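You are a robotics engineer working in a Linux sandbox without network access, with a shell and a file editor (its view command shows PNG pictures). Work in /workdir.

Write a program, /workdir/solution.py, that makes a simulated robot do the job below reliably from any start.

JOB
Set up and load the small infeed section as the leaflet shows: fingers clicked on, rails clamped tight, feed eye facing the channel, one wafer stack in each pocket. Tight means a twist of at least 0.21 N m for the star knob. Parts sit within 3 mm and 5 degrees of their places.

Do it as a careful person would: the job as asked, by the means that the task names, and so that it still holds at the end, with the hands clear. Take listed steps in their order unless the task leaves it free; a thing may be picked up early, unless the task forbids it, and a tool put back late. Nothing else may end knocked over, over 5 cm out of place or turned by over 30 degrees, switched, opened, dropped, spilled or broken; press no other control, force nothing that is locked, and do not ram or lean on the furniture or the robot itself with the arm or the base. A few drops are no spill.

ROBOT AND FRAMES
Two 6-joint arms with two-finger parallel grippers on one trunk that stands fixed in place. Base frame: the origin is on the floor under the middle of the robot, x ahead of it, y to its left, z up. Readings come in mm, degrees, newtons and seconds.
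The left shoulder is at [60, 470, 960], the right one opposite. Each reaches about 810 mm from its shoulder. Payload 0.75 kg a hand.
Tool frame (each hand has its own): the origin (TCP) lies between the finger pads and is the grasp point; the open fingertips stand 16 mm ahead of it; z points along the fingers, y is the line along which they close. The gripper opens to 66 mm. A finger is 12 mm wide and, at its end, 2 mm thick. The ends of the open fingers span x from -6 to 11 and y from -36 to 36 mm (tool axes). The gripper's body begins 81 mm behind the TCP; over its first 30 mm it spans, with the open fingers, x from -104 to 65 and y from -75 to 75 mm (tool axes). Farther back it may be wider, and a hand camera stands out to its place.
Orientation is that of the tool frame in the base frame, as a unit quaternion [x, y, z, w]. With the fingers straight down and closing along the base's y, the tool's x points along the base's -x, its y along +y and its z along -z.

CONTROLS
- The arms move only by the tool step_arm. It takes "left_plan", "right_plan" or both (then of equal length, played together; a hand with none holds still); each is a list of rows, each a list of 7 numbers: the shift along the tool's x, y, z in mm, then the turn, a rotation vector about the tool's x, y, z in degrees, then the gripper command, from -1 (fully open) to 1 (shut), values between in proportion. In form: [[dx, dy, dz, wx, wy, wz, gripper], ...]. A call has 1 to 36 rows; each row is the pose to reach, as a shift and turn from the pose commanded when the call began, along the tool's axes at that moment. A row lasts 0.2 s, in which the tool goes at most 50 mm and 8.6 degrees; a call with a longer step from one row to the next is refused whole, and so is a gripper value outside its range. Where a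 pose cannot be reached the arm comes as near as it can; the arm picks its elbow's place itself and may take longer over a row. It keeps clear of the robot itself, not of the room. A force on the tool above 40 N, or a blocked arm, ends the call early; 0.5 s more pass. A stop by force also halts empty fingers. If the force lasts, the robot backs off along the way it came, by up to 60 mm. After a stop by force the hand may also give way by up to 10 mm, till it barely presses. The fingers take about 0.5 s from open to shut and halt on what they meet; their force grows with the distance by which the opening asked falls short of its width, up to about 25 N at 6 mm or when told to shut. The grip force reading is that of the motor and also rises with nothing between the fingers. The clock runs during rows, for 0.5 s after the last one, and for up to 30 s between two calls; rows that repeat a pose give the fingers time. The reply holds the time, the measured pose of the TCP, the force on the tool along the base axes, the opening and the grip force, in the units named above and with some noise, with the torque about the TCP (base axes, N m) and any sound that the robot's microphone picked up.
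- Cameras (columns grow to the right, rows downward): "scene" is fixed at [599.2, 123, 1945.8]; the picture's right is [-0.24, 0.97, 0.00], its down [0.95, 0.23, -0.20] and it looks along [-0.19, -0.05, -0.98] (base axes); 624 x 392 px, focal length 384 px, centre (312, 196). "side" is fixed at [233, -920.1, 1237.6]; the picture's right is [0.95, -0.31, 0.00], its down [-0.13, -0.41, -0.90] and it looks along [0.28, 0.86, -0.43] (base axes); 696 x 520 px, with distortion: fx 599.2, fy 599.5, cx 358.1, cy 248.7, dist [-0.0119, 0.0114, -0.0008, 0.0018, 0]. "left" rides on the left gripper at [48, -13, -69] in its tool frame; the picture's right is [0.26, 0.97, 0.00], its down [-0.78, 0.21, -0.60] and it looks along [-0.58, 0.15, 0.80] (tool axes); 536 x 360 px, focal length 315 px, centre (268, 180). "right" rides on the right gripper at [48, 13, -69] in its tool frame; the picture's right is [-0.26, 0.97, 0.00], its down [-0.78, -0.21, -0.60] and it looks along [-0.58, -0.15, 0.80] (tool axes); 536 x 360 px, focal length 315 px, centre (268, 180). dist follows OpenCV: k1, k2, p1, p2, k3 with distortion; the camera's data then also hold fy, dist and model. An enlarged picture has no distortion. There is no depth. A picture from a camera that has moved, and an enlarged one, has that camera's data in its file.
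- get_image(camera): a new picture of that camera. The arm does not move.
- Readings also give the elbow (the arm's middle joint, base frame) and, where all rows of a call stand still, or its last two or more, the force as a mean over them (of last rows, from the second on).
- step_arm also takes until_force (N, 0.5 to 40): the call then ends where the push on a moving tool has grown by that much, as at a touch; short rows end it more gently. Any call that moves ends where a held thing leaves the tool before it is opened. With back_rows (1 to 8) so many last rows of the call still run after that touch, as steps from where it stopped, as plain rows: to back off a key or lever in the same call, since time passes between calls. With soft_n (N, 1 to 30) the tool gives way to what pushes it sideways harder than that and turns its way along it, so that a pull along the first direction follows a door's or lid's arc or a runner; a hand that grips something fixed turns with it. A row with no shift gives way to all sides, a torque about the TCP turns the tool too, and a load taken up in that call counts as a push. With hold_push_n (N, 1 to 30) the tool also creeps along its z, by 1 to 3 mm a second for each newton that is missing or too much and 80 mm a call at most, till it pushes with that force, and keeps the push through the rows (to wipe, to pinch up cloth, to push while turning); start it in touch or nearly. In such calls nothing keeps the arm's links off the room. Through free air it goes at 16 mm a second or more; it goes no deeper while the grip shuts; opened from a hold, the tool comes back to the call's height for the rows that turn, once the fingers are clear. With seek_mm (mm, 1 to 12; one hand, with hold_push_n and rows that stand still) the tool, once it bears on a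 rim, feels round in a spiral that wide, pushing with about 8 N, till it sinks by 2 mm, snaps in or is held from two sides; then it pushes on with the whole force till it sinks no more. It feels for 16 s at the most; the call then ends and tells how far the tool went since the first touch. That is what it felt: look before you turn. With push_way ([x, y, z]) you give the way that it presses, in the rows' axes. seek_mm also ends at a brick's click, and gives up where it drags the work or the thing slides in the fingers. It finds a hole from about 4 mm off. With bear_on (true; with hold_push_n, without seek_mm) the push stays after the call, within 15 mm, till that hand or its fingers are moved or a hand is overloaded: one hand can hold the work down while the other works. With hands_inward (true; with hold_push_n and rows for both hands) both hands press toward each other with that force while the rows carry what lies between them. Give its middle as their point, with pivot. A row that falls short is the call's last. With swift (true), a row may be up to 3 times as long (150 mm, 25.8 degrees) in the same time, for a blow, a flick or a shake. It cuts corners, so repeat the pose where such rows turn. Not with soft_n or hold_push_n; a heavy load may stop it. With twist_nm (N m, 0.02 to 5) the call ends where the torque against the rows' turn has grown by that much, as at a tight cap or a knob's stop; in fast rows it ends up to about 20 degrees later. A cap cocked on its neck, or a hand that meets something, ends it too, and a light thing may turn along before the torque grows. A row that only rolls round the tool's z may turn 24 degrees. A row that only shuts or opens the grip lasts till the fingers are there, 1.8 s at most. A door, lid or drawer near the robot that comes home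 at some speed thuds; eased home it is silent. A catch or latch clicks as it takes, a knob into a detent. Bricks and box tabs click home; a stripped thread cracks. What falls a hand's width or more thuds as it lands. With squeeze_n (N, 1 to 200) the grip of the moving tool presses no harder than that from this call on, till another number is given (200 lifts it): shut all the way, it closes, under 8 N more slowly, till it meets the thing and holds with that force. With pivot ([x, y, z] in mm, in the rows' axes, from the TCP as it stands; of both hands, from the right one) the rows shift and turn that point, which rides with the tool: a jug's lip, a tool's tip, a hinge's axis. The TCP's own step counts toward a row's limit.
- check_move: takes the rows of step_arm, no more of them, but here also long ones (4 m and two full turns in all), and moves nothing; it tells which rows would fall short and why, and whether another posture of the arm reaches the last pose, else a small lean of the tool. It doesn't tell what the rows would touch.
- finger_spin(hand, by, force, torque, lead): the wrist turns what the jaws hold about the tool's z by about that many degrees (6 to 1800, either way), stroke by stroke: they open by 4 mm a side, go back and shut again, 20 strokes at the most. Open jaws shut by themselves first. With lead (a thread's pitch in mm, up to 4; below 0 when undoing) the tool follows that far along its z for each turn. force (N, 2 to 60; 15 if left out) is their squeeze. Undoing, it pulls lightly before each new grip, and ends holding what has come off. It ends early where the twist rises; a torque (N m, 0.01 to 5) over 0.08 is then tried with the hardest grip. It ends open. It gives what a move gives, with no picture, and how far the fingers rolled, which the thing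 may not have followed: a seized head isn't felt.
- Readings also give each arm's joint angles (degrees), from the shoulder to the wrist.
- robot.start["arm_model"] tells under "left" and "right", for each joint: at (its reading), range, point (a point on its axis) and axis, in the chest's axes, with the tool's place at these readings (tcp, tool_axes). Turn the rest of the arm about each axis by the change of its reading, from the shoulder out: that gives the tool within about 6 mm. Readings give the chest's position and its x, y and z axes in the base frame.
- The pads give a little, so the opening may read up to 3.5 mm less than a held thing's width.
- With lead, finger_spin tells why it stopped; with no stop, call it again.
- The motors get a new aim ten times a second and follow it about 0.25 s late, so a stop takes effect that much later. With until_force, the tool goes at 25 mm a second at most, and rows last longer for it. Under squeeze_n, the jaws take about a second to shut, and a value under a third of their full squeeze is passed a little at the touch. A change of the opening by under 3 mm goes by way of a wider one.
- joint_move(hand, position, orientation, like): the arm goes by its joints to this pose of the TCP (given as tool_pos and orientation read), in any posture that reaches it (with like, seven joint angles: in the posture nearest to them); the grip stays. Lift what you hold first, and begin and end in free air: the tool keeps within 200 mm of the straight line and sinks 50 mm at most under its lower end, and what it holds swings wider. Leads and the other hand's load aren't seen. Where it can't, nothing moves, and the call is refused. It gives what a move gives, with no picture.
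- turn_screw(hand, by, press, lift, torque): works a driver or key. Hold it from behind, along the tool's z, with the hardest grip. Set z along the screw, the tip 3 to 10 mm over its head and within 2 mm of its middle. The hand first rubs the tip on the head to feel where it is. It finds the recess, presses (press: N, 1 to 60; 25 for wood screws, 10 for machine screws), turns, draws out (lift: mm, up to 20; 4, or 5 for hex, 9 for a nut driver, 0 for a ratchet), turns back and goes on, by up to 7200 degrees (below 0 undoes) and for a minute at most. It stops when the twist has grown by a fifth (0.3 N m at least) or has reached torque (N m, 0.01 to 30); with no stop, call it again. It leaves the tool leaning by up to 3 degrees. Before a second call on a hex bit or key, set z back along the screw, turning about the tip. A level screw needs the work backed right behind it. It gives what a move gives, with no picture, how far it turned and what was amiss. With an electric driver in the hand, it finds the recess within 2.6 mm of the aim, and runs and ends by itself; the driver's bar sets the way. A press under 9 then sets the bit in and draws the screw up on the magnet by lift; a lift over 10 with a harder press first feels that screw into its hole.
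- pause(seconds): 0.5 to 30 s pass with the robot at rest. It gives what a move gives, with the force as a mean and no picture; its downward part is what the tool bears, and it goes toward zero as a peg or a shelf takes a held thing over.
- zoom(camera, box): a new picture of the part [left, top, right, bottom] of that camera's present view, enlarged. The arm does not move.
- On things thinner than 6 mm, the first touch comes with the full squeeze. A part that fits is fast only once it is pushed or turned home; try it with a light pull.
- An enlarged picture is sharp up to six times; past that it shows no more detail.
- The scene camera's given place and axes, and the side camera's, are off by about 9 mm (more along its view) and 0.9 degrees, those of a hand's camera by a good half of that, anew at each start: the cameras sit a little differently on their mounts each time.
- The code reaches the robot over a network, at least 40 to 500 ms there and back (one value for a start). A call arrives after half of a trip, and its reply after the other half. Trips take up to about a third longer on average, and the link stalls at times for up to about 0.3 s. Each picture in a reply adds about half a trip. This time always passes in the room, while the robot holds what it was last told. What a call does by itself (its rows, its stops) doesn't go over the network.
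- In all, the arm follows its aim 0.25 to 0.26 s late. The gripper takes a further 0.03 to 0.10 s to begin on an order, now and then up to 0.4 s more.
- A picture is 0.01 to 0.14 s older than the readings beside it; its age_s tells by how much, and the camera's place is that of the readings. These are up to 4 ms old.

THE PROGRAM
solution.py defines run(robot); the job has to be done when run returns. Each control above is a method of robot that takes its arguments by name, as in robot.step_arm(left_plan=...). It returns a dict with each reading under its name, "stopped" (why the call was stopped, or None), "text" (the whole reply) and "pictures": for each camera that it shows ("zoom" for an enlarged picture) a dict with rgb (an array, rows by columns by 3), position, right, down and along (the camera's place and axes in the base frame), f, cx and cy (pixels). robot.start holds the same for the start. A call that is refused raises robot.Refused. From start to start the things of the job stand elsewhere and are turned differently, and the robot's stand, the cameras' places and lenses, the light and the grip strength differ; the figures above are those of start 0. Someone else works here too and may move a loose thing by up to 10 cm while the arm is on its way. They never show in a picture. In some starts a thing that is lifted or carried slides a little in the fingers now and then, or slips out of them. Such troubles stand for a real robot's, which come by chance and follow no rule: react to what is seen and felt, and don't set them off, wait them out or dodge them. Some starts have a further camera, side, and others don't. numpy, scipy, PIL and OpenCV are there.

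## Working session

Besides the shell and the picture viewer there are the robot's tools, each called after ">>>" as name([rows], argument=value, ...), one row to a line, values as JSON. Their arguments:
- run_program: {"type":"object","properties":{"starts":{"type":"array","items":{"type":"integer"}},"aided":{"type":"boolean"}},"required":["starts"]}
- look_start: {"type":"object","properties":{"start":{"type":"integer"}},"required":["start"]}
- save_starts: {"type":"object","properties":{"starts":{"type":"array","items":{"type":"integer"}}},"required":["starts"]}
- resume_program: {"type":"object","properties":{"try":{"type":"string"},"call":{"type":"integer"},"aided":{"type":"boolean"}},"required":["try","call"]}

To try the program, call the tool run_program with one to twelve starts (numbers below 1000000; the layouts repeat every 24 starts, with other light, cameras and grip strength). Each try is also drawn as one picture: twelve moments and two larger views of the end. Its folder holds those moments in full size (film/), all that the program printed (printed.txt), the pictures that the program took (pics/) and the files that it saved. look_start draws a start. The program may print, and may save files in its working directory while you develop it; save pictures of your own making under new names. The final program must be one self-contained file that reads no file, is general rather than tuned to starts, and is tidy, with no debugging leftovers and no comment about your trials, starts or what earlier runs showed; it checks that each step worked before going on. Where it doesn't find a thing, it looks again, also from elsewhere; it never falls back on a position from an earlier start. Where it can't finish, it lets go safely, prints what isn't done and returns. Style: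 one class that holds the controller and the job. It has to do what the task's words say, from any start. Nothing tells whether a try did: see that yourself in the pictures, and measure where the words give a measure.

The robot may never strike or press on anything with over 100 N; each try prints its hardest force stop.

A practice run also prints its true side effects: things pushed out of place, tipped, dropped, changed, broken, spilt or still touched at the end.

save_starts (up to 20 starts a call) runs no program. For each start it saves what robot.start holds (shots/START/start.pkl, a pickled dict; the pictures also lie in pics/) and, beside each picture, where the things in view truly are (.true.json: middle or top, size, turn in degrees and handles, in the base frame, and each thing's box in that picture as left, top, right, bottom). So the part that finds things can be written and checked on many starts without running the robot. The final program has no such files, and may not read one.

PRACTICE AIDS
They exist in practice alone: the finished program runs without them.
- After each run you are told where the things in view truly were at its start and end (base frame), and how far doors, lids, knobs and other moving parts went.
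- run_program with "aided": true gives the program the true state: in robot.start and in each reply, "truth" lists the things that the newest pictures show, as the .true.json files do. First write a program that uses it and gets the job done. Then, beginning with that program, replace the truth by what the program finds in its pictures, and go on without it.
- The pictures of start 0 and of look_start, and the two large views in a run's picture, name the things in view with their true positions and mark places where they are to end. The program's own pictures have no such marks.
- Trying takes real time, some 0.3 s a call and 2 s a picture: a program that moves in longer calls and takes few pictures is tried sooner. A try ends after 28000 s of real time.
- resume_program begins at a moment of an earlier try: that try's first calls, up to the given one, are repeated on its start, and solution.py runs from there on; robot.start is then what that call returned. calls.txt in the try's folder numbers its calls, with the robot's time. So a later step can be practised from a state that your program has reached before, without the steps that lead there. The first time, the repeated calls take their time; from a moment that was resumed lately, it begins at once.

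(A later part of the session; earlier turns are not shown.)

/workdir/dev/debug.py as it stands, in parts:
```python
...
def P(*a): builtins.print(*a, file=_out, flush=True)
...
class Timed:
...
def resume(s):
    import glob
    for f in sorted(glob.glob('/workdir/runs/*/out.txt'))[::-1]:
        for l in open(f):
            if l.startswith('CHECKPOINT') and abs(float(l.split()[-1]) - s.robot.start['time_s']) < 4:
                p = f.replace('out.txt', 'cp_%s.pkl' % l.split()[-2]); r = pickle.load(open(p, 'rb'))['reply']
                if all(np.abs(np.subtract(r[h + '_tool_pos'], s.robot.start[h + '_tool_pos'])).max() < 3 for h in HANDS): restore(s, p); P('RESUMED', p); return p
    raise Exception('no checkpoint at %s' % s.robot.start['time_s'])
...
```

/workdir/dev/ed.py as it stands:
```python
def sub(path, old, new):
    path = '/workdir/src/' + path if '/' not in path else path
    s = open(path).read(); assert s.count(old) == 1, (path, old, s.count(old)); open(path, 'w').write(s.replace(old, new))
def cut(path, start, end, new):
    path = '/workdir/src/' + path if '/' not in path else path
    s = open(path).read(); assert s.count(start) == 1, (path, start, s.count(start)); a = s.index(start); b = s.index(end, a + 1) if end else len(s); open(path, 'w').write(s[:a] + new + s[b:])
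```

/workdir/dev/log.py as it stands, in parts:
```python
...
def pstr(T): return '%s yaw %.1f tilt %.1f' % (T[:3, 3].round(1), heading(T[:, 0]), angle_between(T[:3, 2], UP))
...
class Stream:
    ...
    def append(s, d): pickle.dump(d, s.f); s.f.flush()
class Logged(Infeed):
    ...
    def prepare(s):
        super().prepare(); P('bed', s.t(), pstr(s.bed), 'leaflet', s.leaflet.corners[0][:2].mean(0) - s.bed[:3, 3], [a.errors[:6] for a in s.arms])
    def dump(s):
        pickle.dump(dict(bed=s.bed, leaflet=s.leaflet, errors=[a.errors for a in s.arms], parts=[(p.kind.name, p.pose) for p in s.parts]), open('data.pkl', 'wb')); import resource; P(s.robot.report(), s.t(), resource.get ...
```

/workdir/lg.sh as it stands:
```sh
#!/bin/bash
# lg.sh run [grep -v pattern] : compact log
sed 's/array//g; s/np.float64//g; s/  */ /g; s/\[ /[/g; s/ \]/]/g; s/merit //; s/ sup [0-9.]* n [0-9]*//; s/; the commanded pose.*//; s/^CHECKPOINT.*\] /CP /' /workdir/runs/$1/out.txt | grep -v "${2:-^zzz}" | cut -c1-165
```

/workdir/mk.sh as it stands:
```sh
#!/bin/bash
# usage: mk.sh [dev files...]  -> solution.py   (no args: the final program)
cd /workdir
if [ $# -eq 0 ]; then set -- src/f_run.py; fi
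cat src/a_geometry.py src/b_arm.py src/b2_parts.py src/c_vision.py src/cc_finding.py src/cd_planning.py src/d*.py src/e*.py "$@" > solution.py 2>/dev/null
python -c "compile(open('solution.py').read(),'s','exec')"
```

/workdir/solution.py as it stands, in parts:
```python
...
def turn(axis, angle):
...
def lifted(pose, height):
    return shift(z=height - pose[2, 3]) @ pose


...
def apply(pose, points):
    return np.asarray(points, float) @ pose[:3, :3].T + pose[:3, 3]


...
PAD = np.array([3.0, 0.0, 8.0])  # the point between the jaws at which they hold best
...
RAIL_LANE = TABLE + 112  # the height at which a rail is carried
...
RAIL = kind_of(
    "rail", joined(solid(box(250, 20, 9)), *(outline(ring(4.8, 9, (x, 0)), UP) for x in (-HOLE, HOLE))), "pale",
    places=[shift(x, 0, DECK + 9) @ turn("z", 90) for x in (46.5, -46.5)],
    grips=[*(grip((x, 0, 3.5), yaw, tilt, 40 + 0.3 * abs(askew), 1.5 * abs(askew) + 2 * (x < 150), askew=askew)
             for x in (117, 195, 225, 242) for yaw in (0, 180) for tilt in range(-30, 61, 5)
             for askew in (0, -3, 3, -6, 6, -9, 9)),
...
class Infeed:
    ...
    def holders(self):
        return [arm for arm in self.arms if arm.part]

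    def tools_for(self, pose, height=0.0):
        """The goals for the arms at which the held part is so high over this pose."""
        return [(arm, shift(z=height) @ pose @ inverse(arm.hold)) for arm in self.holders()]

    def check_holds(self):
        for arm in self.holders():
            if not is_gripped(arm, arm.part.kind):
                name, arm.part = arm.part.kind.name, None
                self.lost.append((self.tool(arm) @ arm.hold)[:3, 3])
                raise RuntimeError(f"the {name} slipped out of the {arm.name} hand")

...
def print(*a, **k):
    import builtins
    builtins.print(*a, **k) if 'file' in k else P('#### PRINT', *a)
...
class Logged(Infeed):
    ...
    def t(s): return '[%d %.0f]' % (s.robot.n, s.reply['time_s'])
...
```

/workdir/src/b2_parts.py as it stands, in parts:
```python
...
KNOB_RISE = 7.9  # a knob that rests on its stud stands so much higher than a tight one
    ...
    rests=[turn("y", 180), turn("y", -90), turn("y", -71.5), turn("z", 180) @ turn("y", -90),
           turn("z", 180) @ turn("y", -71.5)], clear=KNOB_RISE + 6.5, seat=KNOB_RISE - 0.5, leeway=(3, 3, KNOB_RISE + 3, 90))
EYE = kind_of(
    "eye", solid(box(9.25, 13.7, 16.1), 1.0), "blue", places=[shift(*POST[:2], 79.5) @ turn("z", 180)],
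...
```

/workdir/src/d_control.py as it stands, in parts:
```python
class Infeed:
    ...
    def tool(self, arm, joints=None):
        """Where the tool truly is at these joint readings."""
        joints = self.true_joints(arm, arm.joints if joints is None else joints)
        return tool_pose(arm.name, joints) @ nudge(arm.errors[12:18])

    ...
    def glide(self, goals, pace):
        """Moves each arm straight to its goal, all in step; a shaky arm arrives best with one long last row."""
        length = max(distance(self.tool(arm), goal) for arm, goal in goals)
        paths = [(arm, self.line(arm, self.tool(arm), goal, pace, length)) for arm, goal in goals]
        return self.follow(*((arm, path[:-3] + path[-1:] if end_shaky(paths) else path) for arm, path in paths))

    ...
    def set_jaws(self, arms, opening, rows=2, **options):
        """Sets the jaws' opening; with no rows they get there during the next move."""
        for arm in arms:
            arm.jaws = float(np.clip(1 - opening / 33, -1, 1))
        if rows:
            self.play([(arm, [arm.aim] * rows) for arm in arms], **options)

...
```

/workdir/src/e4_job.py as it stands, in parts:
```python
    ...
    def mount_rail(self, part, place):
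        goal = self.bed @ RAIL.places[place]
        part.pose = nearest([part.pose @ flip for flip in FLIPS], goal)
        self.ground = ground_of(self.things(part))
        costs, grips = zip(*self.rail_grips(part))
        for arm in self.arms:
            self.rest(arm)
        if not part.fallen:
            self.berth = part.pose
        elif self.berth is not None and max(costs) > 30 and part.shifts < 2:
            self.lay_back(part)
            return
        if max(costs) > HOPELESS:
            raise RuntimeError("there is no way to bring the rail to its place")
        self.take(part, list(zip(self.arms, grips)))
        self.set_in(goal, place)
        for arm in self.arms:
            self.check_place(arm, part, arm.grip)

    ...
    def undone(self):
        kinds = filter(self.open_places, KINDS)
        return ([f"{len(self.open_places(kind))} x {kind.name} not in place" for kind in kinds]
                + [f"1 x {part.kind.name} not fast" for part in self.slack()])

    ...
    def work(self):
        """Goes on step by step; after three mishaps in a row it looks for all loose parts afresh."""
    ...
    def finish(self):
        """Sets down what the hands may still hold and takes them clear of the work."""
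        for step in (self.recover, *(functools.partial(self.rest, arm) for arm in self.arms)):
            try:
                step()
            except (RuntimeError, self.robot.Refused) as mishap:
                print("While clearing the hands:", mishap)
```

```bash
cd /workdir && cat > /tmp/e.py <<'E'
exec(open('/workdir/dev/ed.py').read())
sub('b2_parts.py', '''turn("z", 180) @ turn("y", -71.5)], clear=KNOB_RISE + 6.5, seat=KNOB_RISE - 0.5, leeway=(3, 3, KNOB_RISE + 3, 90))''',
'''turn("z", 180) @ turn("y", -71.5)],
    clear=KNOB_RISE + 6.5, seat=KNOB_RISE - 0.5, leeway=(3, 3, KNOB_RISE + 3, 90))''')
E
python /tmp/e.py; ./mk.sh; cat > dev/unused.py <<'E'
import ast, re, collections
src = open('/workdir/solution.py').read(); t = ast.parse(src)
names = collections.Counter(re.findall(r'[A-Za-z_]\w*', src))
for n in ast.walk(t):
    if isinstance(n, ast.FunctionDef):
        if names[n.name] < 2 and n.name not in ('run', '__init__'): print('unused def', n.name)
        body = collections.Counter(x.id for x in ast.walk(n) if isinstance(x, ast.Name) and isinstance(x.ctx, ast.Load))
        for a in n.args.args:
            if a.arg not in body and a.arg != 'self': print('unused arg', n.name, a.arg)
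        for x in ast.walk(n):
            if isinstance(x, ast.Name) and isinstance(x.ctx, ast.Store) and x.id not in body and x.id != '_': print('unused local', n.name, x.id)
for n in t.body:
    if isinstance(n, ast.Assign):
        for x in ast.walk(n):
            if isinstance(x, ast.Name) and isinstance(x.ctx, ast.Store) and names[x.id] < 2: print('unused global', x.id)
    if isinstance(n, (ast.Import, ast.ImportFrom)):
        for a in n.names:
            if names[a.asname or a.name] < 2: print('unused import', a.name)
attrs = collections.Counter(x.attr for x in ast.walk(t) if isinstance(x, ast.Attribute) and isinstance(x.ctx, ast.Load))
for x in ast.walk(t):
    if isinstance(x, ast.Call) and getattr(x.func, 'id', '') == 'SimpleNamespace':
        for k in x.keywords:
            if k.arg and k.arg not in attrs: print('unused field', k.arg, x.lineno)
    if isinstance(x, ast.Attribute) and isinstance(x.ctx, ast.Store) and x.attr not in attrs: print('unused attr', x.attr, x.lineno)
E
python dev/unused.py; ./lg.sh 042_start96 | grep -n -i "rail" | head -60 | cut -c1-230
```

```text
unused field outward 596
2: locate v002 r rail True 0.96 [378.3 -30.6 749.] yaw 87.1 tilt 0.2 moved [1.8 -0. 0.] TRUE d [1.3 3.4 0.] 1.1 t0 
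3: locate v003 r rail True 0.82 [459.9 13.8 749.3] yaw 90.1 tilt 0.0 moved [-1.6 -0.7 0.4] TRUE d [0.9 3.8 0.3] 0.1 t0 
137: locate v061 l rail True 0.83 [460.7 13.1 748.9] yaw 89.9 tilt 0.1 moved [0.8 -0.6 -0.5] TRUE d [1.7 3.1 -0.1] -0.1 t0 
138: locate v062 r rail True 0.69 [460.2 13.4 749.] yaw 90.1 tilt 0.0 moved [-0.6 0.2 0.1] TRUE d [1.2 3.4 -0.] 0.1 t0 
141:#### PRINT Trying again: the rail slipped out of the right hand
146: locate v063 l rail False 0.20 [460.2 13.4 749.] yaw 90.1 tilt 0.0 moved [0. 0. 0.] TRUE d [-18.8 4.4 -2.] -4.9 t6 
148:#### PRINT Trying again: the rail is no longer where it was
150: locate v065 l rail False 0.30 [491.8 -95.7 748.9] yaw 96.0 tilt 0.0 moved [0. 0. 0.] 
152: locate v067 l rail True 0.63 [479.7 13.8 745.6] yaw 95.3 tilt 0.2 moved [-2.1 4.6 -3.3] TRUE d [0.7 4.8 -5.4] 0.3 t6 
595: locate v194 l rail True 0.72 [480. 13.7 751.2] yaw 95.4 tilt 0.6 moved [0.3 -0.2 5.6] TRUE d [1. 4.7 0.2] 0.4 t6 
596: locate v195 r rail True 0.61 [479.7 2.4 753.] yaw 95.2 tilt 0.7 moved [-0.3 -11.2 1.8] TRUE d [0.7 -6.6 2.] 0.2 t6 
598:#### PRINT Trying again: the two hands see the rail in different places
601: locate v196 l rail True 0.70 [479.6 14.9 751.9] yaw 95.3 tilt 1.3 moved [-0.2 12.4 -1.1] TRUE d [0.6 5.9 0.9] 0.3 t6 
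602: locate v197 r rail True 0.67 [479.7 6.8 753.3] yaw 95.3 tilt 1.5 moved [0.1 -8. 1.4] TRUE d [0.7 -2.2 2.3] 0.3 t6 
604:#### PRINT Trying again: the two hands see the rail in different places
894: locate v281 r rail True 0.79 [480.4 12.3 749.6] yaw 95.1 tilt 0.5 moved [-1.2 -2. 0.8] TRUE d [1.4 3.3 -1.4] 0.1 t6 
903: locate v290 r rail True 0.83 [379.4 -30.2 751.2] yaw 86.7 tilt 0.2 moved [-2.2 -4.3 2.4] TRUE d [2.4 3.8 2.2] 0.7 t0 
931: locate v317 l rail True 0.71 [479.5 14.5 751.3] yaw 95.2 tilt 0.7 moved [-0.9 2.3 1.7] TRUE d [0.5 5.5 0.3] 0.2 t6 
932: locate v318 r rail True 0.62 [480.3 6.1 752.4] yaw 95.4 tilt 1.0 moved [0.8 -8.4 1.2] TRUE d [1.3 -2.9 1.4] 0.4 t6 
934:#### PRINT Trying again: the two hands see the rail in different places
962: locate v337 l rail True 0.94 [379.4 -29.8 748.3] yaw 86.8 tilt 0.1 moved [-2. 1.1 -0.4] TRUE d [2.4 4.2 -0.7] 0.8 t0 
963: locate v338 l rail True 1.00 [480.3 12.4 748.3] yaw 95.1 tilt 0.0 moved [-1.1 -1.7 -0.3] TRUE d [1.3 3.4 -2.7] 0.1 t6 
975: locate v349 l rail True 0.71 [479.2 13.4 750.6] yaw 95.1 tilt 0.3 moved [-1.1 1. 2.2] TRUE d [0.2 4.4 -0.4] 0.1 t6 
976: locate v350 r rail True 0.60 [479.1 3.2 753.6] yaw 95.1 tilt 0.8 moved [-0.1 -10.2 3.1] TRUE d [0.1 -5.8 2.6] 0.1 t6 
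978:#### PRINT Trying again: the two hands see the rail in different places
988: locate v353 l rail True 0.75 [479.1 14.5 752.] yaw 95.1 tilt 1.1 moved [0. 11.2 -1.6] TRUE d [0.1 5.5 1.] 0.1 t6 
989: locate v354 r rail True 0.62 [478.9 10.7 751.9] yaw 95.2 tilt 1.2 moved [-0.3 -3.7 -0.2] TRUE d [-0.1 1.7 0.9] 0.2 t6 
996:#### PRINT Trying again: the right hand did not get round the rail
1000: locate v355 l rail True 0.79 [479.1 15.3 751.7] yaw 95.2 tilt 1.6 moved [0.2 4.5 -0.2] TRUE d [0.1 6.3 0.7] 0.2 t6 
1001: locate v356 r rail True 0.66 [479. 1.9 753.4] yaw 95.1 tilt 1.7 moved [-0.1 -13.3 1.7] TRUE d [-0. -7.1 2.4] 0.1 t6 
1003:#### PRINT Trying again: the two hands see the rail in different places
1006: locate v357 l rail True 0.75 [479.1 14.4 752.] yaw 95.2 tilt 2.2 moved [0.1 12.4 -1.4] TRUE d [0.1 5.4 1.] 0.2 t6 
1007: locate v358 r rail True 0.68 [478.9 9.9 752.7] yaw 95.2 tilt 3.0 moved [-0.2 -4.5 0.8] TRUE d [-0.1 0.9 1.7] 0.2 t6 
1015: locate v363 l rail True 0.79 [653.2 32.9 794.1] yaw 90.2 tilt 0.1 moved [0.4 -1. -0.1] TRUE d [1.2 3.9 -0.9] 0.2 t0 OFF [-1. -0.4 -0.1] yaw -0.1 tilt 0.0
1016: locate v364 r rail True 0.84 [653.5 33.8 793.7] yaw 90.2 tilt 0.1 moved [0.3 0.9 -0.4] TRUE d [1.5 4.8 -1.3] 0.2 t0 OFF [-0.1 -0.7 -0.5] yaw -0.0 tilt 0.0
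1018: locate v365 l rail True 1.00 [379.3 -30.2 748.2] yaw 86.7 tilt 0.2 moved [-0.1 -0.4 -0.1] TRUE d [2.3 3.8 -0.8] 0.7 t0 
1019: locate v366 r rail True 0.77 [378.3 -30.5 750.6] yaw 86.8 tilt 0.2 moved [-1.1 -0.2 2.4] TRUE d [1.3 3.5 1.6] 0.8 t0 
1027: locate v371 l rail True 0.85 [560.1 32.9 794.3] yaw 90.1 tilt 0.1 moved [0.3 -0.5 -0.1] TRUE d [1.1 3.9 -0.7] 0.1 t0 OFF [-0.5 -0.3 -0.1] yaw -0.2 tilt 0.0
1028: locate v372 r rail True 0.80 [560.2 32.7 794.7] yaw 90.1 tilt 0.1 moved [0.1 -0.3 0.4] TRUE d [1.2 3.7 -0.3] 0.1 t0 OFF [-0.8 -0.4 0.3] yaw -0.1 tilt 0.0
```

```bash
cd /workdir && cat src/e1_survey.py
```

```text
    # ------------------------------------------------------------------------ finding the things

    def things(self, *without):
        """All that is known to stand about, in base axes."""
        parts = [part for part in self.parts if not any(part is other for other in without)]
        return joined(PLATFORM, placed(BED, self.bed), self.leaflet,
                      *(placed(part.kind.shape, part.pose) for part in parts))

    def loose(self, kind):
        return [part for part in self.parts if part.kind is kind and part.place is None]

    def missing(self, kind):
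        return len(kind.places) - sum(part.kind is kind for part in self.parts)

    def find_bed(self):
        """Finds the bed, calibrates both arms on it, and gives the views that were taken."""
        for camera, swing in (("scene", 0), ("scene", -80), ("left", 45), ("right", 45)):
            for arm in self.arms:
                self.rest(arm, swing)
            view = view_of(self.robot.get_image(camera=camera)["pictures"][camera])
            view.pose = view.read
            self.bed = self.bed_guess = rough_bed(view)
            self.sightings, self.doubt = [], np.diag(self.error_sizes ** 2)
            for arm in self.arms:
                arm.errors, arm.resting = np.zeros(24), swing <= 0
            views = []
            for arm in self.arms:
                self.leaflet = placed(LEAFLET_ROOM, self.bed)
                self.ground = ground_of(joined(self.things(), PARTS_ROOM))
                views += self.calibrate(arm)
            if len(views) == 12 and np.median([seen.misfit for seen in self.sightings]) < 30:
                for view in views:
                    view.pose = self.tool(view.arm, view.joints) @ self.mount(view.arm)
                    self.sight_table(view)
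                return views
        raise RuntimeError("the infeed bed was not found")

    def tour(self, targets, away, points, facing, worth):
        """Goes from view to view, each time to that which shows most of the points still worth a look."""
        choices, shows, visited = [], [], []
        for arm in self.arms:
            self.set_jaws([arm], 66, 0)
            view = copy.copy(arm.wide)
            view.covered = silhouette(view, jaw_bodies(66), inverse(self.mount(arm)), 3.0)
            cv2.rectangle(view.covered, (0, 0), tuple(view.size.tolist()), 1, 36)
            bodies = joined(PLATFORM, placed(BED_BULK, self.bed)).planes
            for pose in (pose for target in targets for pose in self.viewpoints(arm, target, away)):
                view.pose = pose @ self.mount(arm)
                rays = view.pose[:3, 3] - points
                choices.append((arm, pose))
                shows.append(shown(view, points, bodies) * ramp(np.linalg.norm(rays, axis=1) / away, 1.9, 1.4)
                             * ramp((unit(rays) * facing).sum(1), 0.3, 0.75))
        while choices:
            gains = [(show @ worth) * (0.3 if is_near(pose, visited) else 1) * (0.6 if arm.resting else 1)
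                     / (1 + abs(joints_for(arm.name, pose) - arm.joints).max() / 400) * self.dice.uniform(0.9, 1)
                     for show, (arm, pose) in zip(shows, choices)]
            (arm, pose), show = choices.pop(np.argmax(gains)), shows.pop(np.argmax(gains))
            visited.append(pose)
            worth = worth * (1 - 0.85 * show)
            self.travel(arm, pose)
            view = self.look(arm)
            self.sight_bed(view)
            view.pose = self.tool(arm) @ self.mount(arm)
            yield view

    def find_leaflet(self, views):
        """Finds the leaflet, which the hands have to keep clear of, in all views so far and a few more."""
        points = grid(apply(self.bed, [170, 0, 40]), (40, 300), 40).reshape(-1, 3)
        targets = apply(self.bed, [[150, y, 40] for y in (-150, 0, 150)])
        spots = grid(apply(self.bed, [240, 0, 4]), (110, 160), 6).reshape(-1, 3)
        bed = placed(BED_BULK, self.bed)
        for count, view in enumerate(self.tour(targets, 400, points, unit(UP - [1, 0, 0]), np.ones(len(points)))):
            views.append(view)
            if count % 2 == 0:
                continue
            for each in views:
                each.hue = each.arm.hue
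                each.covered |= silhouette(each, bed.corners, inverse(each.pose), 3.0)
            pose = likely_poses([(v, fresh_colour(v, LEAFLET, bed), ()) for v in views], LEAFLET, spots, slack=6)[0][1]
            fits = [refine(v, LEAFLET.shape, inverse(v.pose) @ pose, spread(3, 1)) for v in views]
            if sum(fit.support * fit.count for fit in fits) > 0.55 * sum(fit.count for fit in fits) + 20:
                self.leaflet = placed(LEAFLET_STAND, pose)
                return
            if count > 4:
                self.leaflet = placed(LEAFLET_ROOM, self.bed @ shift(x=60))
                return

    def screens(self, view, part, things):
        """The bodies that may hide some of the part, in the camera's axes."""
        return [planes @ view.pose for planes in things.planes
                if hidden(part.pose[None, :3, 3], view.pose[:3, 3], [planes - [0, 0, 0, part.kind.radius + 8]])[0]]

    def locate(self, arm, part):
        """Fits the part anew in an enlarged picture; tells whether it was there."""
        kind, things = part.kind, self.things(part)
        at = part.pose[:3, 3]
        if kind is RAIL:
            marks = apply(part.pose, np.outer([-225, -195, -HOLE, HOLE, 195, 225], [1, 0, 0]))
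            seen = apply(inverse(self.tool(arm) @ self.mount(arm)), marks)
            at = marks[np.argmax(unit(seen)[:, 2] ** 3 / np.linalg.norm(seen, axis=1))]
        view = self.look(arm, at, 90 if kind.radius < 30 else 170)
        fresh, screens = fresh_colour(view, kind, things), self.screens(view, part, things)
        guess, doubt = inverse(view.pose) @ part.pose, pose_doubt(part, part.pose)
        fits, lead = [search(view, kind.shape, guess, doubt, screens)], 0.04 if part.place is None else 0.2
        if part.place is not None:
            fits.append(search(view, kind.shape, guess, doubt + spread(3, 5 * (kind is EYE)), screens))
        elif kind is not RAIL:
            spots = grid([*at[:2], apply(part.pose, kind.points)[:, 2].min()], 9, 1.5).reshape(-1, 3)
            fits += [refine(view, kind.shape, inverse(view.pose) @ pose, pose_doubt(part, pose), screens=screens,
                            reach=2.5 * view.f / abs(guess[2, 3]))
                     for _, pose in likely_poses([(view, fresh, screens)], kind, spots, part.fallen)[:4]]
        best = max(fits, key=lambda fit: judge(view, kind, fresh, fit, screens).merit + lead * (fit is fits[0]))
        plain = kind is RAIL or shown(view, apply(view.pose @ best.pose, kind.points), things.planes).mean() > 0.4
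        if best.merit < (0.4 if part.merit else 0.62 if plain else 1):
            return False
        part.merit = best.merit
        part.pose = nearest([view.pose @ best.pose @ flip for flip in kind.looks], part.pose)
        if kind is EYE:
            turn_eye(view, part, things)
        elif kind is not RAIL:
            part.fallen = not is_upright(kind, part.pose)
        return True

    def likely_spots(self, view, kind, fresh, area, on_bed):
        """Groups of spots at which the picture may show a part: on the table, and if need be on the bed."""
        if kind is RAIL:
            return np.array_split(grid(self.bed[:3, 3] - [195, 0, 0], (100, 200), 5).reshape(-1, 3), 4)
        spots = apply(self.bed, grid([0, 0, 0], (70, 256), 2))
        spots[..., 2] = under(height_map(self.things()), spots)
        strips = [strip[shown(view, strip)] for strip in np.array_split(spots.swapaxes(0, 1).reshape(-1, 3), 8)]
        return patches(view, kind, fresh, area)[:20] + [strip for strip in strips if on_bed and len(strip)]

    def scan(self, view, middle, half, fallen):
        """Forgets the loose parts that the view shows to be gone, and notes the missing ones that it shows."""
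        for part in [part for part in self.parts if part.place is None]:
            points = apply(part.pose, 0.5 * part.kind.points)
            points = points[shown(view, points, self.things(part).planes)]
            bare = lookup(tints(view)["table"], pixels(view, apply(inverse(view.pose), points)))
            if bare.sum() > 0.6 * len(part.kind.points):
                self.forget(part)
        for kind in filter(self.missing, (RAIL, STACK, EYE, KNOB, FINGER)):
            things = self.things()
            fresh = fresh_colour(view, kind, things)
            for spots in self.likely_spots(view, kind, fresh, grid(middle, half, 2), fallen):
                if not self.missing(kind):
                    break
                part = SimpleNamespace(kind=kind, pose=shift(*spots.mean(0)), place=None, fallen=fallen, merit=0.0,
                                       sure=False, votes=np.zeros(4), trouble=0, shifts=0, doubt=0.0, turned=0.0,
                                       fast=False)
                sight = view, fresh, self.screens(view, part, things)
                score, part.pose = likely_poses([sight], kind, spots, fallen, 4.5 if kind is RAIL else 2.0)[0]
                if score > 0.3 and not clashes(part, things) and self.locate(view.arm, part):
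                    self.parts.append(part)
                    things = self.things()
                    fresh = fresh_colour(view, kind, things)

    def forget(self, part):
        self.parts = [other for other in self.parts if other is not part]

    def lose(self, part):
        self.forget(part)
        self.lost.append(part.pose[:3, 3])

    def views_round(self, part):
        points = apply(part.pose, part.kind.points)
        targets = apply(part.pose, [[-HOLE, 0, 0], [HOLE, 0, 0]] if part.kind is RAIL else [[0, 0, 0]])
        return itertools.islice(self.tour(targets, 200, points, UP, np.ones(len(points))), 2)

    def confirm(self):
        """Takes another look at each part that was not plain to see, and keeps it only if it is at the same spot."""
        for part in self.parts:
            if not part.sure and part.merit < 0.82 and part.kind is not RAIL:
                spot = part.pose[:3, 3]
                seen = any(self.locate(view.arm, part) and part.merit > 0.6
                           and np.linalg.norm(part.pose[:3, 3] - spot) < 5 for view in self.views_round(part))
                if not seen or clashes(part, self.things(part)):
                    self.forget(part)
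            part.sure = True

    def survey(self, near=None, fallen=False):
        """Looks for the missing parts, round the point `near` or else all over the table."""
        if near is None:
            middle, half, away, most = self.bed[:3, 3] - [20, 0, 0], np.array([290, 600]), 330, 18
            targets = grid(middle, (170, 440), 145).reshape(-1, 3)
        else:
            middle, half, away, most = np.array([*near[:2], TABLE]), np.array([150, 150]), 250, 4
            targets = np.r_[[middle], ring(70, TABLE, middle, 4)]
        self.ground = ground_of(joined(self.things(), PARTS_ROOM))
        points = grid(middle, half - 20, 25).reshape(-1, 3)
        worth = under(self.ground[..., 0], points) < TABLE + 60
        worth = worth * np.exp(-0.7 * (((points - middle)[:, :2] / half) ** 2).sum(1))
        for view in itertools.islice(self.tour(targets, away, points, UP, worth), most):
            self.scan(view, middle, half + (0 if near is None else 100), fallen)
            if not any(map(self.missing, KINDS)):
                self.confirm()
            if not any(map(self.missing, KINDS)):
                return
        self.confirm()

    def find_lens(self, part):
        """Looks at the eye's wide faces until it is plain which of them has the lens."""
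        points = np.concatenate([apply(part.pose @ flip, LENS) for flip in FLIPS[::3]])
        facing = np.repeat([part.pose[:3, 0], -part.pose[:3, 0]], len(LENS), axis=0)
        self.ground = ground_of(self.things())
        views = self.tour([part.pose[:3, 3]], 230, points, facing, np.ones(len(points)))
        for _ in range(4):
            if part.votes[0] > 0.5 or (not part.fallen and part.votes[0] - part.votes[3] > 0.3):
                return
            view = next(views, None)
            if view:
                self.locate(view.arm, part)
```

```bash
cd /workdir && sed -n 585,600p solution.py; grep -n "outward" solution.py; ./lg.sh 042_start96 | sed -n 137,146p | cut -c1-260; grep -l "rail slipped" runs/*/out.txt
```

```text
        gap = np.where(strength > 0, gap, 0)
        drift, change = between(guess, pose), np.zeros(6)
        for _ in range(4):
            miss = gap - rates @ change
            trust = strength / (1 + (miss / np.maximum(noise, width / 4)) ** 2) ** 2 / noise ** 2
            trust *= min(1.0, 40 / len(points))
            weight = rates.T @ (trust[:, None] * rates)
            change = np.linalg.solve(weight + prior, rates.T @ (trust * gap) - prior @ drift)
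        pose = pose @ nudge(change)
    miss, drift = gap - rates @ change, between(guess, pose)
    met = (strength > 0) & (abs(miss) < 2 * noise)
    return SimpleNamespace(pose=pose, support=float(met.mean()), count=len(points), weight=weight,
                           pull=rates.T @ (trust * miss), strain=float(np.sqrt(drift @ prior @ drift)),
                           points=points, way=way, met=met, outward=outward)


534:    outward = unit(np.cross(way, points - eye))
535:    outward *= (np.sign((outward * corner).sum(1)) * rim[index])[:, None]
536:    return points + e[index, 12:13] * (np.where(rim[index, None], outward, unit(corner)) - corner), way, outward
578:            points, way, outward = edge_points(view, shape, pose, screens, most)
598:                           points=points, way=way, met=met, outward=outward)
751:    points, way, outward = edge_points(view, kind.face, pose, screens, 70, whole=True)
755:    inner, outer = flanks(kind, pose, points, outward, 0.8 * slack + 0.5)
766:def flanks(kind, pose, points, outward, depth):
769:    outer = points + depth * outward
770:    free = outward.any(1) & ~hidden(2 * outer - eye, eye, kind.face.planes)
771:    return (points - depth * outward)[free], outer[free]
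807:        points, _, outward = edge_points(view, kind.face, fit.pose, screens)
808:        inner, outer = (pixels(view, apply(fit.pose, flank)) for flank in flanks(kind, fit.pose, points, outward, 2.5))
1236:        outward = heading(target - shoulder(arm.name))
1237:        turns = (turn("z", outward + swing) @ turn("y", 180 - tilt) @ turn("z", roll)
 locate v061 l rail True 0.83 [460.7 13.1 748.9] yaw 89.9 tilt 0.1 moved [0.8 -0.6 -0.5] TRUE d [1.7 3.1 -0.1] -0.1 t0 
 locate v062 r rail True 0.69 [460.2 13.4 749.] yaw 90.1 tilt 0.0 moved [-0.6 0.2 0.1] TRUE d [1.2 3.4 -0.] 0.1 t0 
 take [342 774] [(40.8, 32.6, ([-0.9, 1.7, -0.6, 0.3, 0. , 1.1])), (41.8, 32.8, ([0.3, 0.6, -0. , -0.2, 0.2, -0.8]))]
 ! [343 778] ['stopped in row 15 (right hand): the held thing left the tool
#### PRINT Trying again: the rail slipped out of the right hand
CP 345 779.2
 lower [352 792] True (([-0.4, -0.2, 11.1]), -2.8) -> (([0.5, -1.2, 3.3]), 2.3)
 withdraw [354 796] [39.8] [(55.8, 55.9)]
 withdraw [356 799] [0.0] [(56.7, 56.9)]
 locate v063 l rail False 0.20 [460.2 13.4 749.] yaw 90.1 tilt 0.0 moved [0. 0. 0.] TRUE d [-18.8 4.4 -2.] -4.9 t6 
runs/021_start7/out.txt
runs/038_start29/out.txt
runs/038_start34/out.txt
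runs/042_start27/out.txt
runs/042_start96/out.txt
```

```bash
cd /workdir && grep -n "fit\.\(points\|way\|met\)\|\.met\b\|\.way\b" solution.py; cat > /tmp/e.py <<'E'
exec(open('/workdir/dev/ed.py').read())
sub('c_vision.py', "points=points, way=way, met=met, outward=outward)", "points=points, way=way, met=met)")
sub('e4_job.py', "max(costs) > 30 and", "max(costs) > 20 and")
E
python /tmp/e.py
cat > dev/slip.py <<'E'

class Slip(Logged):
    slips = None
    def open_places(s, kind): return super().open_places(kind) if kind is RAIL else []
    def rail_grips(s, part):
        r = super().rail_grips(part); P('  rail_grips', pstr(part.pose), part.fallen, [(round(c, 1), apply(g.pose, PAD).round(), round(g.width, 1)) for c, g in r]); return r
    def lay_back(s, part): P('LAY BACK', s.t()); super().lay_back(part)
    def carry(s, goal, height):
        arms = s.holders(); n = len(s.open_places(RAIL))
        if len(arms) == 2 and n not in s.slips:
            s.slips.append(n); a = s.arms[(n + s.odd) % 2]
            lane = s.tools_for(lifted(goal, RAIL_LANE)); s.glide([(each, lifted(s.tool(each), tool[2, 3])) for each, tool in lane], 10)
            part, a.part = a.part, None; s.set_jaws([a], 66, 3); a.part = part; P('SLIP', a.name, s.t())
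            s.set_jaws([a], 0, 3); s.check_holds()
        super().carry(goal, height)
def run(robot):
    s = Slip(Timed(robot)); P(time.strftime('%X'))
    try:
        if robot.start['time_s'] > 1: resume(s)
        else: s.prepare(); s.slips = []; s.odd = int(abs(s.bed[0, 3]) * 1000) % 2; s.cleared = True
        s.work(); s.finish()
    except Exception: P(traceback.format_exc())
    s.dump(); P(time.strftime('%X'), s.undone())
E
./mk.sh dev/debug.py dev/log.py dev/slip.py; sed -n 1,140p src/d_control.py
```

```text
811:        crosswise = fit.met[abs(fit.way[:, 0]) < 0.9]
1045:            arm.way = np.clip(arm.way + (joints - before) / 0.05, -1, 1)
1048:            aims.append(tool_pose(arm.name, np.clip(joints - sag - arm.sag + arm.way * slack + press, *JOINT_ENDS)))
1055:            arm.way, arm.joints = np.zeros(6), path[-1]
1086:            arm.way = np.zeros(6)
class Infeed:
    """The controller and the job."""

    def __init__(self, robot):
        self.robot = robot
        self.arms = [SimpleNamespace(name=hand, jaws=-1.0, errors=np.zeros(24), columns=slice(6 + 24 * k, 30 + 24 * k),
                                     way=np.zeros(6), sag=np.zeros(6), bias=np.zeros(3), aim_known=False, resting=False,
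                                     low=False, part=None, grip=None, hold=None, wide=None, hues=[], hue=np.zeros(3))
                     for k, hand in enumerate(HANDS)]
        self.sightings, self.parts, self.lost, self.heard, self.stopped = [], [], [], [], ""
        self.note(robot.start)
        for arm in self.arms:
            arm.aim = tool_pose(arm.name, arm.joints)
        self.error_sizes = np.r_[20, 20, 1, 0.05, 0.05, 2, ERROR_SIZES, ERROR_SIZES]
        self.doubt = np.diag(self.error_sizes ** 2)
        self.bed = self.bed_guess = self.leaflet = self.front = self.berth = None
        self.cleared, self.pops, self.dice = False, 0, np.random.default_rng(0)
        self.ground = ground_of(solid(box(2000, 2000, (0, TABLE + 190))))

    # ------------------------------------------------------------------------ readings

    def note(self, reply):
        self.reply = reply
        for arm in self.arms:
            joints = np.delete(reply[arm.name + "_joint angles"], 2)
            rates = joint_rates(arm.name, joints)[:3]
            rest = reply[arm.name + "_tool_pos"] + arm.bias - tool_pose(arm.name, joints)[:3, 3]
            arm.joints = joints + rates.T @ np.linalg.solve(rates @ rates.T + 5 * np.eye(3), rest)
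            arm.opening = reply[arm.name + "_opening"]
        for sound in re.findall(r"snap|click|pop", " ".join(re.findall(r"heard.*", reply["text"]))):
            self.hear(sound)

    def hear(self, sound):
        """A pop means that a clicked part has come loose; the nearer to a hand one is, the more it is in doubt."""
        self.heard.append(sound)
        if sound == "pop":
            self.pops = 1 + self.pops * any(part.doubt for part in self.parts)
            for part in self.parts:
                if part.kind.clicks and part.place is not None:
                    part.doubt = max(1 / np.linalg.norm((self.tool(arm) - part.pose)[:3, 3]) for arm in self.arms)

    def true_joints(self, arm, joints):
        return joints + arm.errors[:6] + arm.errors[6:12] * weight_torques(arm.name, joints)

    def tool(self, arm, joints=None):
        """Where the tool truly is at these joint readings."""
        joints = self.true_joints(arm, arm.joints if joints is None else joints)
        return tool_pose(arm.name, joints) @ nudge(arm.errors[12:18])

    def mount(self, arm):
        return CAMERA_MOUNTS[arm.name] @ nudge(arm.errors[18:])

    def joints_at(self, arm, pose):
        """The joint readings at which the tool truly has this pose."""
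        joints = joints_for(arm.name, pose @ inverse(nudge(arm.errors[12:18]))) - arm.errors[:6]
        return joints - arm.errors[6:12] * weight_torques(arm.name, joints)

    # ------------------------------------------------------------------------ moving

    def play(self, plans, **options):
        """Sends each arm through its list of commanded poses; tells whether it got to the end."""
        moves = [list(map(between, [arm.aim, *aims], aims)) for arm, aims in plans]
        longest = np.array([48, 8.2]) * (3 if options.get("swift") else 1)
        sizes = np.linalg.norm(np.reshape(moves, (len(plans), -1, 2, 3)), axis=-1) / longest
        pieces = np.maximum(1, np.ceil(sizes.max((0, 2)))).astype(int)
        rows = [[start @ nudge(move * (k + 1) / count) for start, move, count in zip([arm.aim, *aims], steps, pieces)
                 for k in range(count)] for (arm, aims), steps in zip(plans, moves)]
        for first in range(0, len(rows[0]), 36):
            orders = {}
            for (arm, _), aims in zip(plans, rows):
                aims = aims[first:first + 36]
                orders[arm.name + "_plan"] = [[*between(arm.aim, aim).tolist(), arm.jaws] for aim in aims]
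                arm.aim = aims[-1]
            self.note(self.robot.step_arm(**orders, **options))
            self.stopped = self.reply["stopped"] or "out of reach" * ("out of reach" in self.reply["text"])
            for arm, _ in plans:
                arm.aim_known &= not self.stopped and shakiness(arm.joints) < 0.2
                if self.stopped:
                    self.find_aim(arm)
            self.check_holds()
            if self.stopped:
                return False
        return True

    def aims_for(self, arm, path, force=(0, 0, 0)):
        """Commanded poses that lead the joints along the path in spite of sag and friction, pressing with `force`."""
        aims = []
        for before, joints in zip([arm.joints, *path], path):
            arm.way = np.clip(arm.way + (joints - before) / 0.05, -1, 1)
            sag, slack = dead_band(arm.name, joints)
            press = GIVE * (np.asarray(force) @ joint_rates(arm.name, joints)[:3]) / RAD / 1000
            aims.append(tool_pose(arm.name, np.clip(joints - sag - arm.sag + arm.way * slack + press, *JOINT_ENDS)))
        return aims

    def follow(self, *paths, **options):
        """Moves each arm along its path of joint readings and leaves it at ease, unless that would shake it."""
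        plans = [(arm, self.aims_for(arm, path)) for arm, path in paths]
        for (arm, aims), (_, path) in zip(plans, () if end_shaky(paths) else paths):
            arm.way, arm.joints = np.zeros(6), path[-1]
            aims += [aims[-1], aims[-1], *self.aims_for(arm, path[-1:])]
        return self.play(plans, **options)

    def line(self, arm, start, goal, pace, length=None):
        """Joint readings along a straight way at `pace` mm a row, slowing down at its end."""
        move, count = between(start, goal), int((length or distance(start, goal)) / pace) + 1
        shares = np.r_[np.arange(1, count), count - 0.35, count] / count
        return [self.joints_at(arm, start @ nudge(move * share)) for share in shares]

    def glide(self, goals, pace):
        """Moves each arm straight to its goal, all in step; a shaky arm arrives best with one long last row."""
        length = max(distance(self.tool(arm), goal) for arm, goal in goals)
        paths = [(arm, self.line(arm, self.tool(arm), goal, pace, length)) for arm, goal in goals]
        return self.follow(*((arm, path[:-3] + path[-1:] if end_shaky(paths) else path) for arm, path in paths))

    def settle(self, goals, within):
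        """Corrects each tool's place until it is within so many mm of its goal along each base axis."""
        shaky = max(shakiness(arm.joints) for arm, _ in goals)
        within = np.add(within, shaky * np.array([0.6, 0.6, 4]))
        for attempt in range(4 + int(6 * shaky)):
            if all(np.linalg.norm((goal - self.tool(arm))[:3, 3] / within) < 1 for arm, goal in goals):
                break
            paths = [(arm, [self.joints_at(arm, goal)]) for arm, goal in goals]
            for arm, path in paths if attempt else ():
                arm.sag = arm.sag + (0.6 - 0.4 * shaky) * np.clip(arm.joints - path[0], -0.3, 0.3)
            self.follow(*paths)

    def find_aim(self, arm):
        """After a call that ended early, a move by the joints makes the commanded pose known again."""
        if not arm.aim_known:
            arm.way = np.zeros(6)
            aim = self.aims_for(arm, [arm.joints])[0]
            self.note(self.robot.joint_move(
                hand=arm.name, position=aim[:3, 3].tolist(), like=np.insert(arm.joints, 2, 0).tolist(),
                orientation=Rotation.from_matrix(aim[:3, :3]).as_quat().tolist()))
            arm.aim, arm.aim_known = aim, True

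    def set_jaws(self, arms, opening, rows=2, **options):
        """Sets the jaws' opening; with no rows they get there during the next move."""
        for arm in arms:
            arm.jaws = float(np.clip(1 - opening / 33, -1, 1))
```

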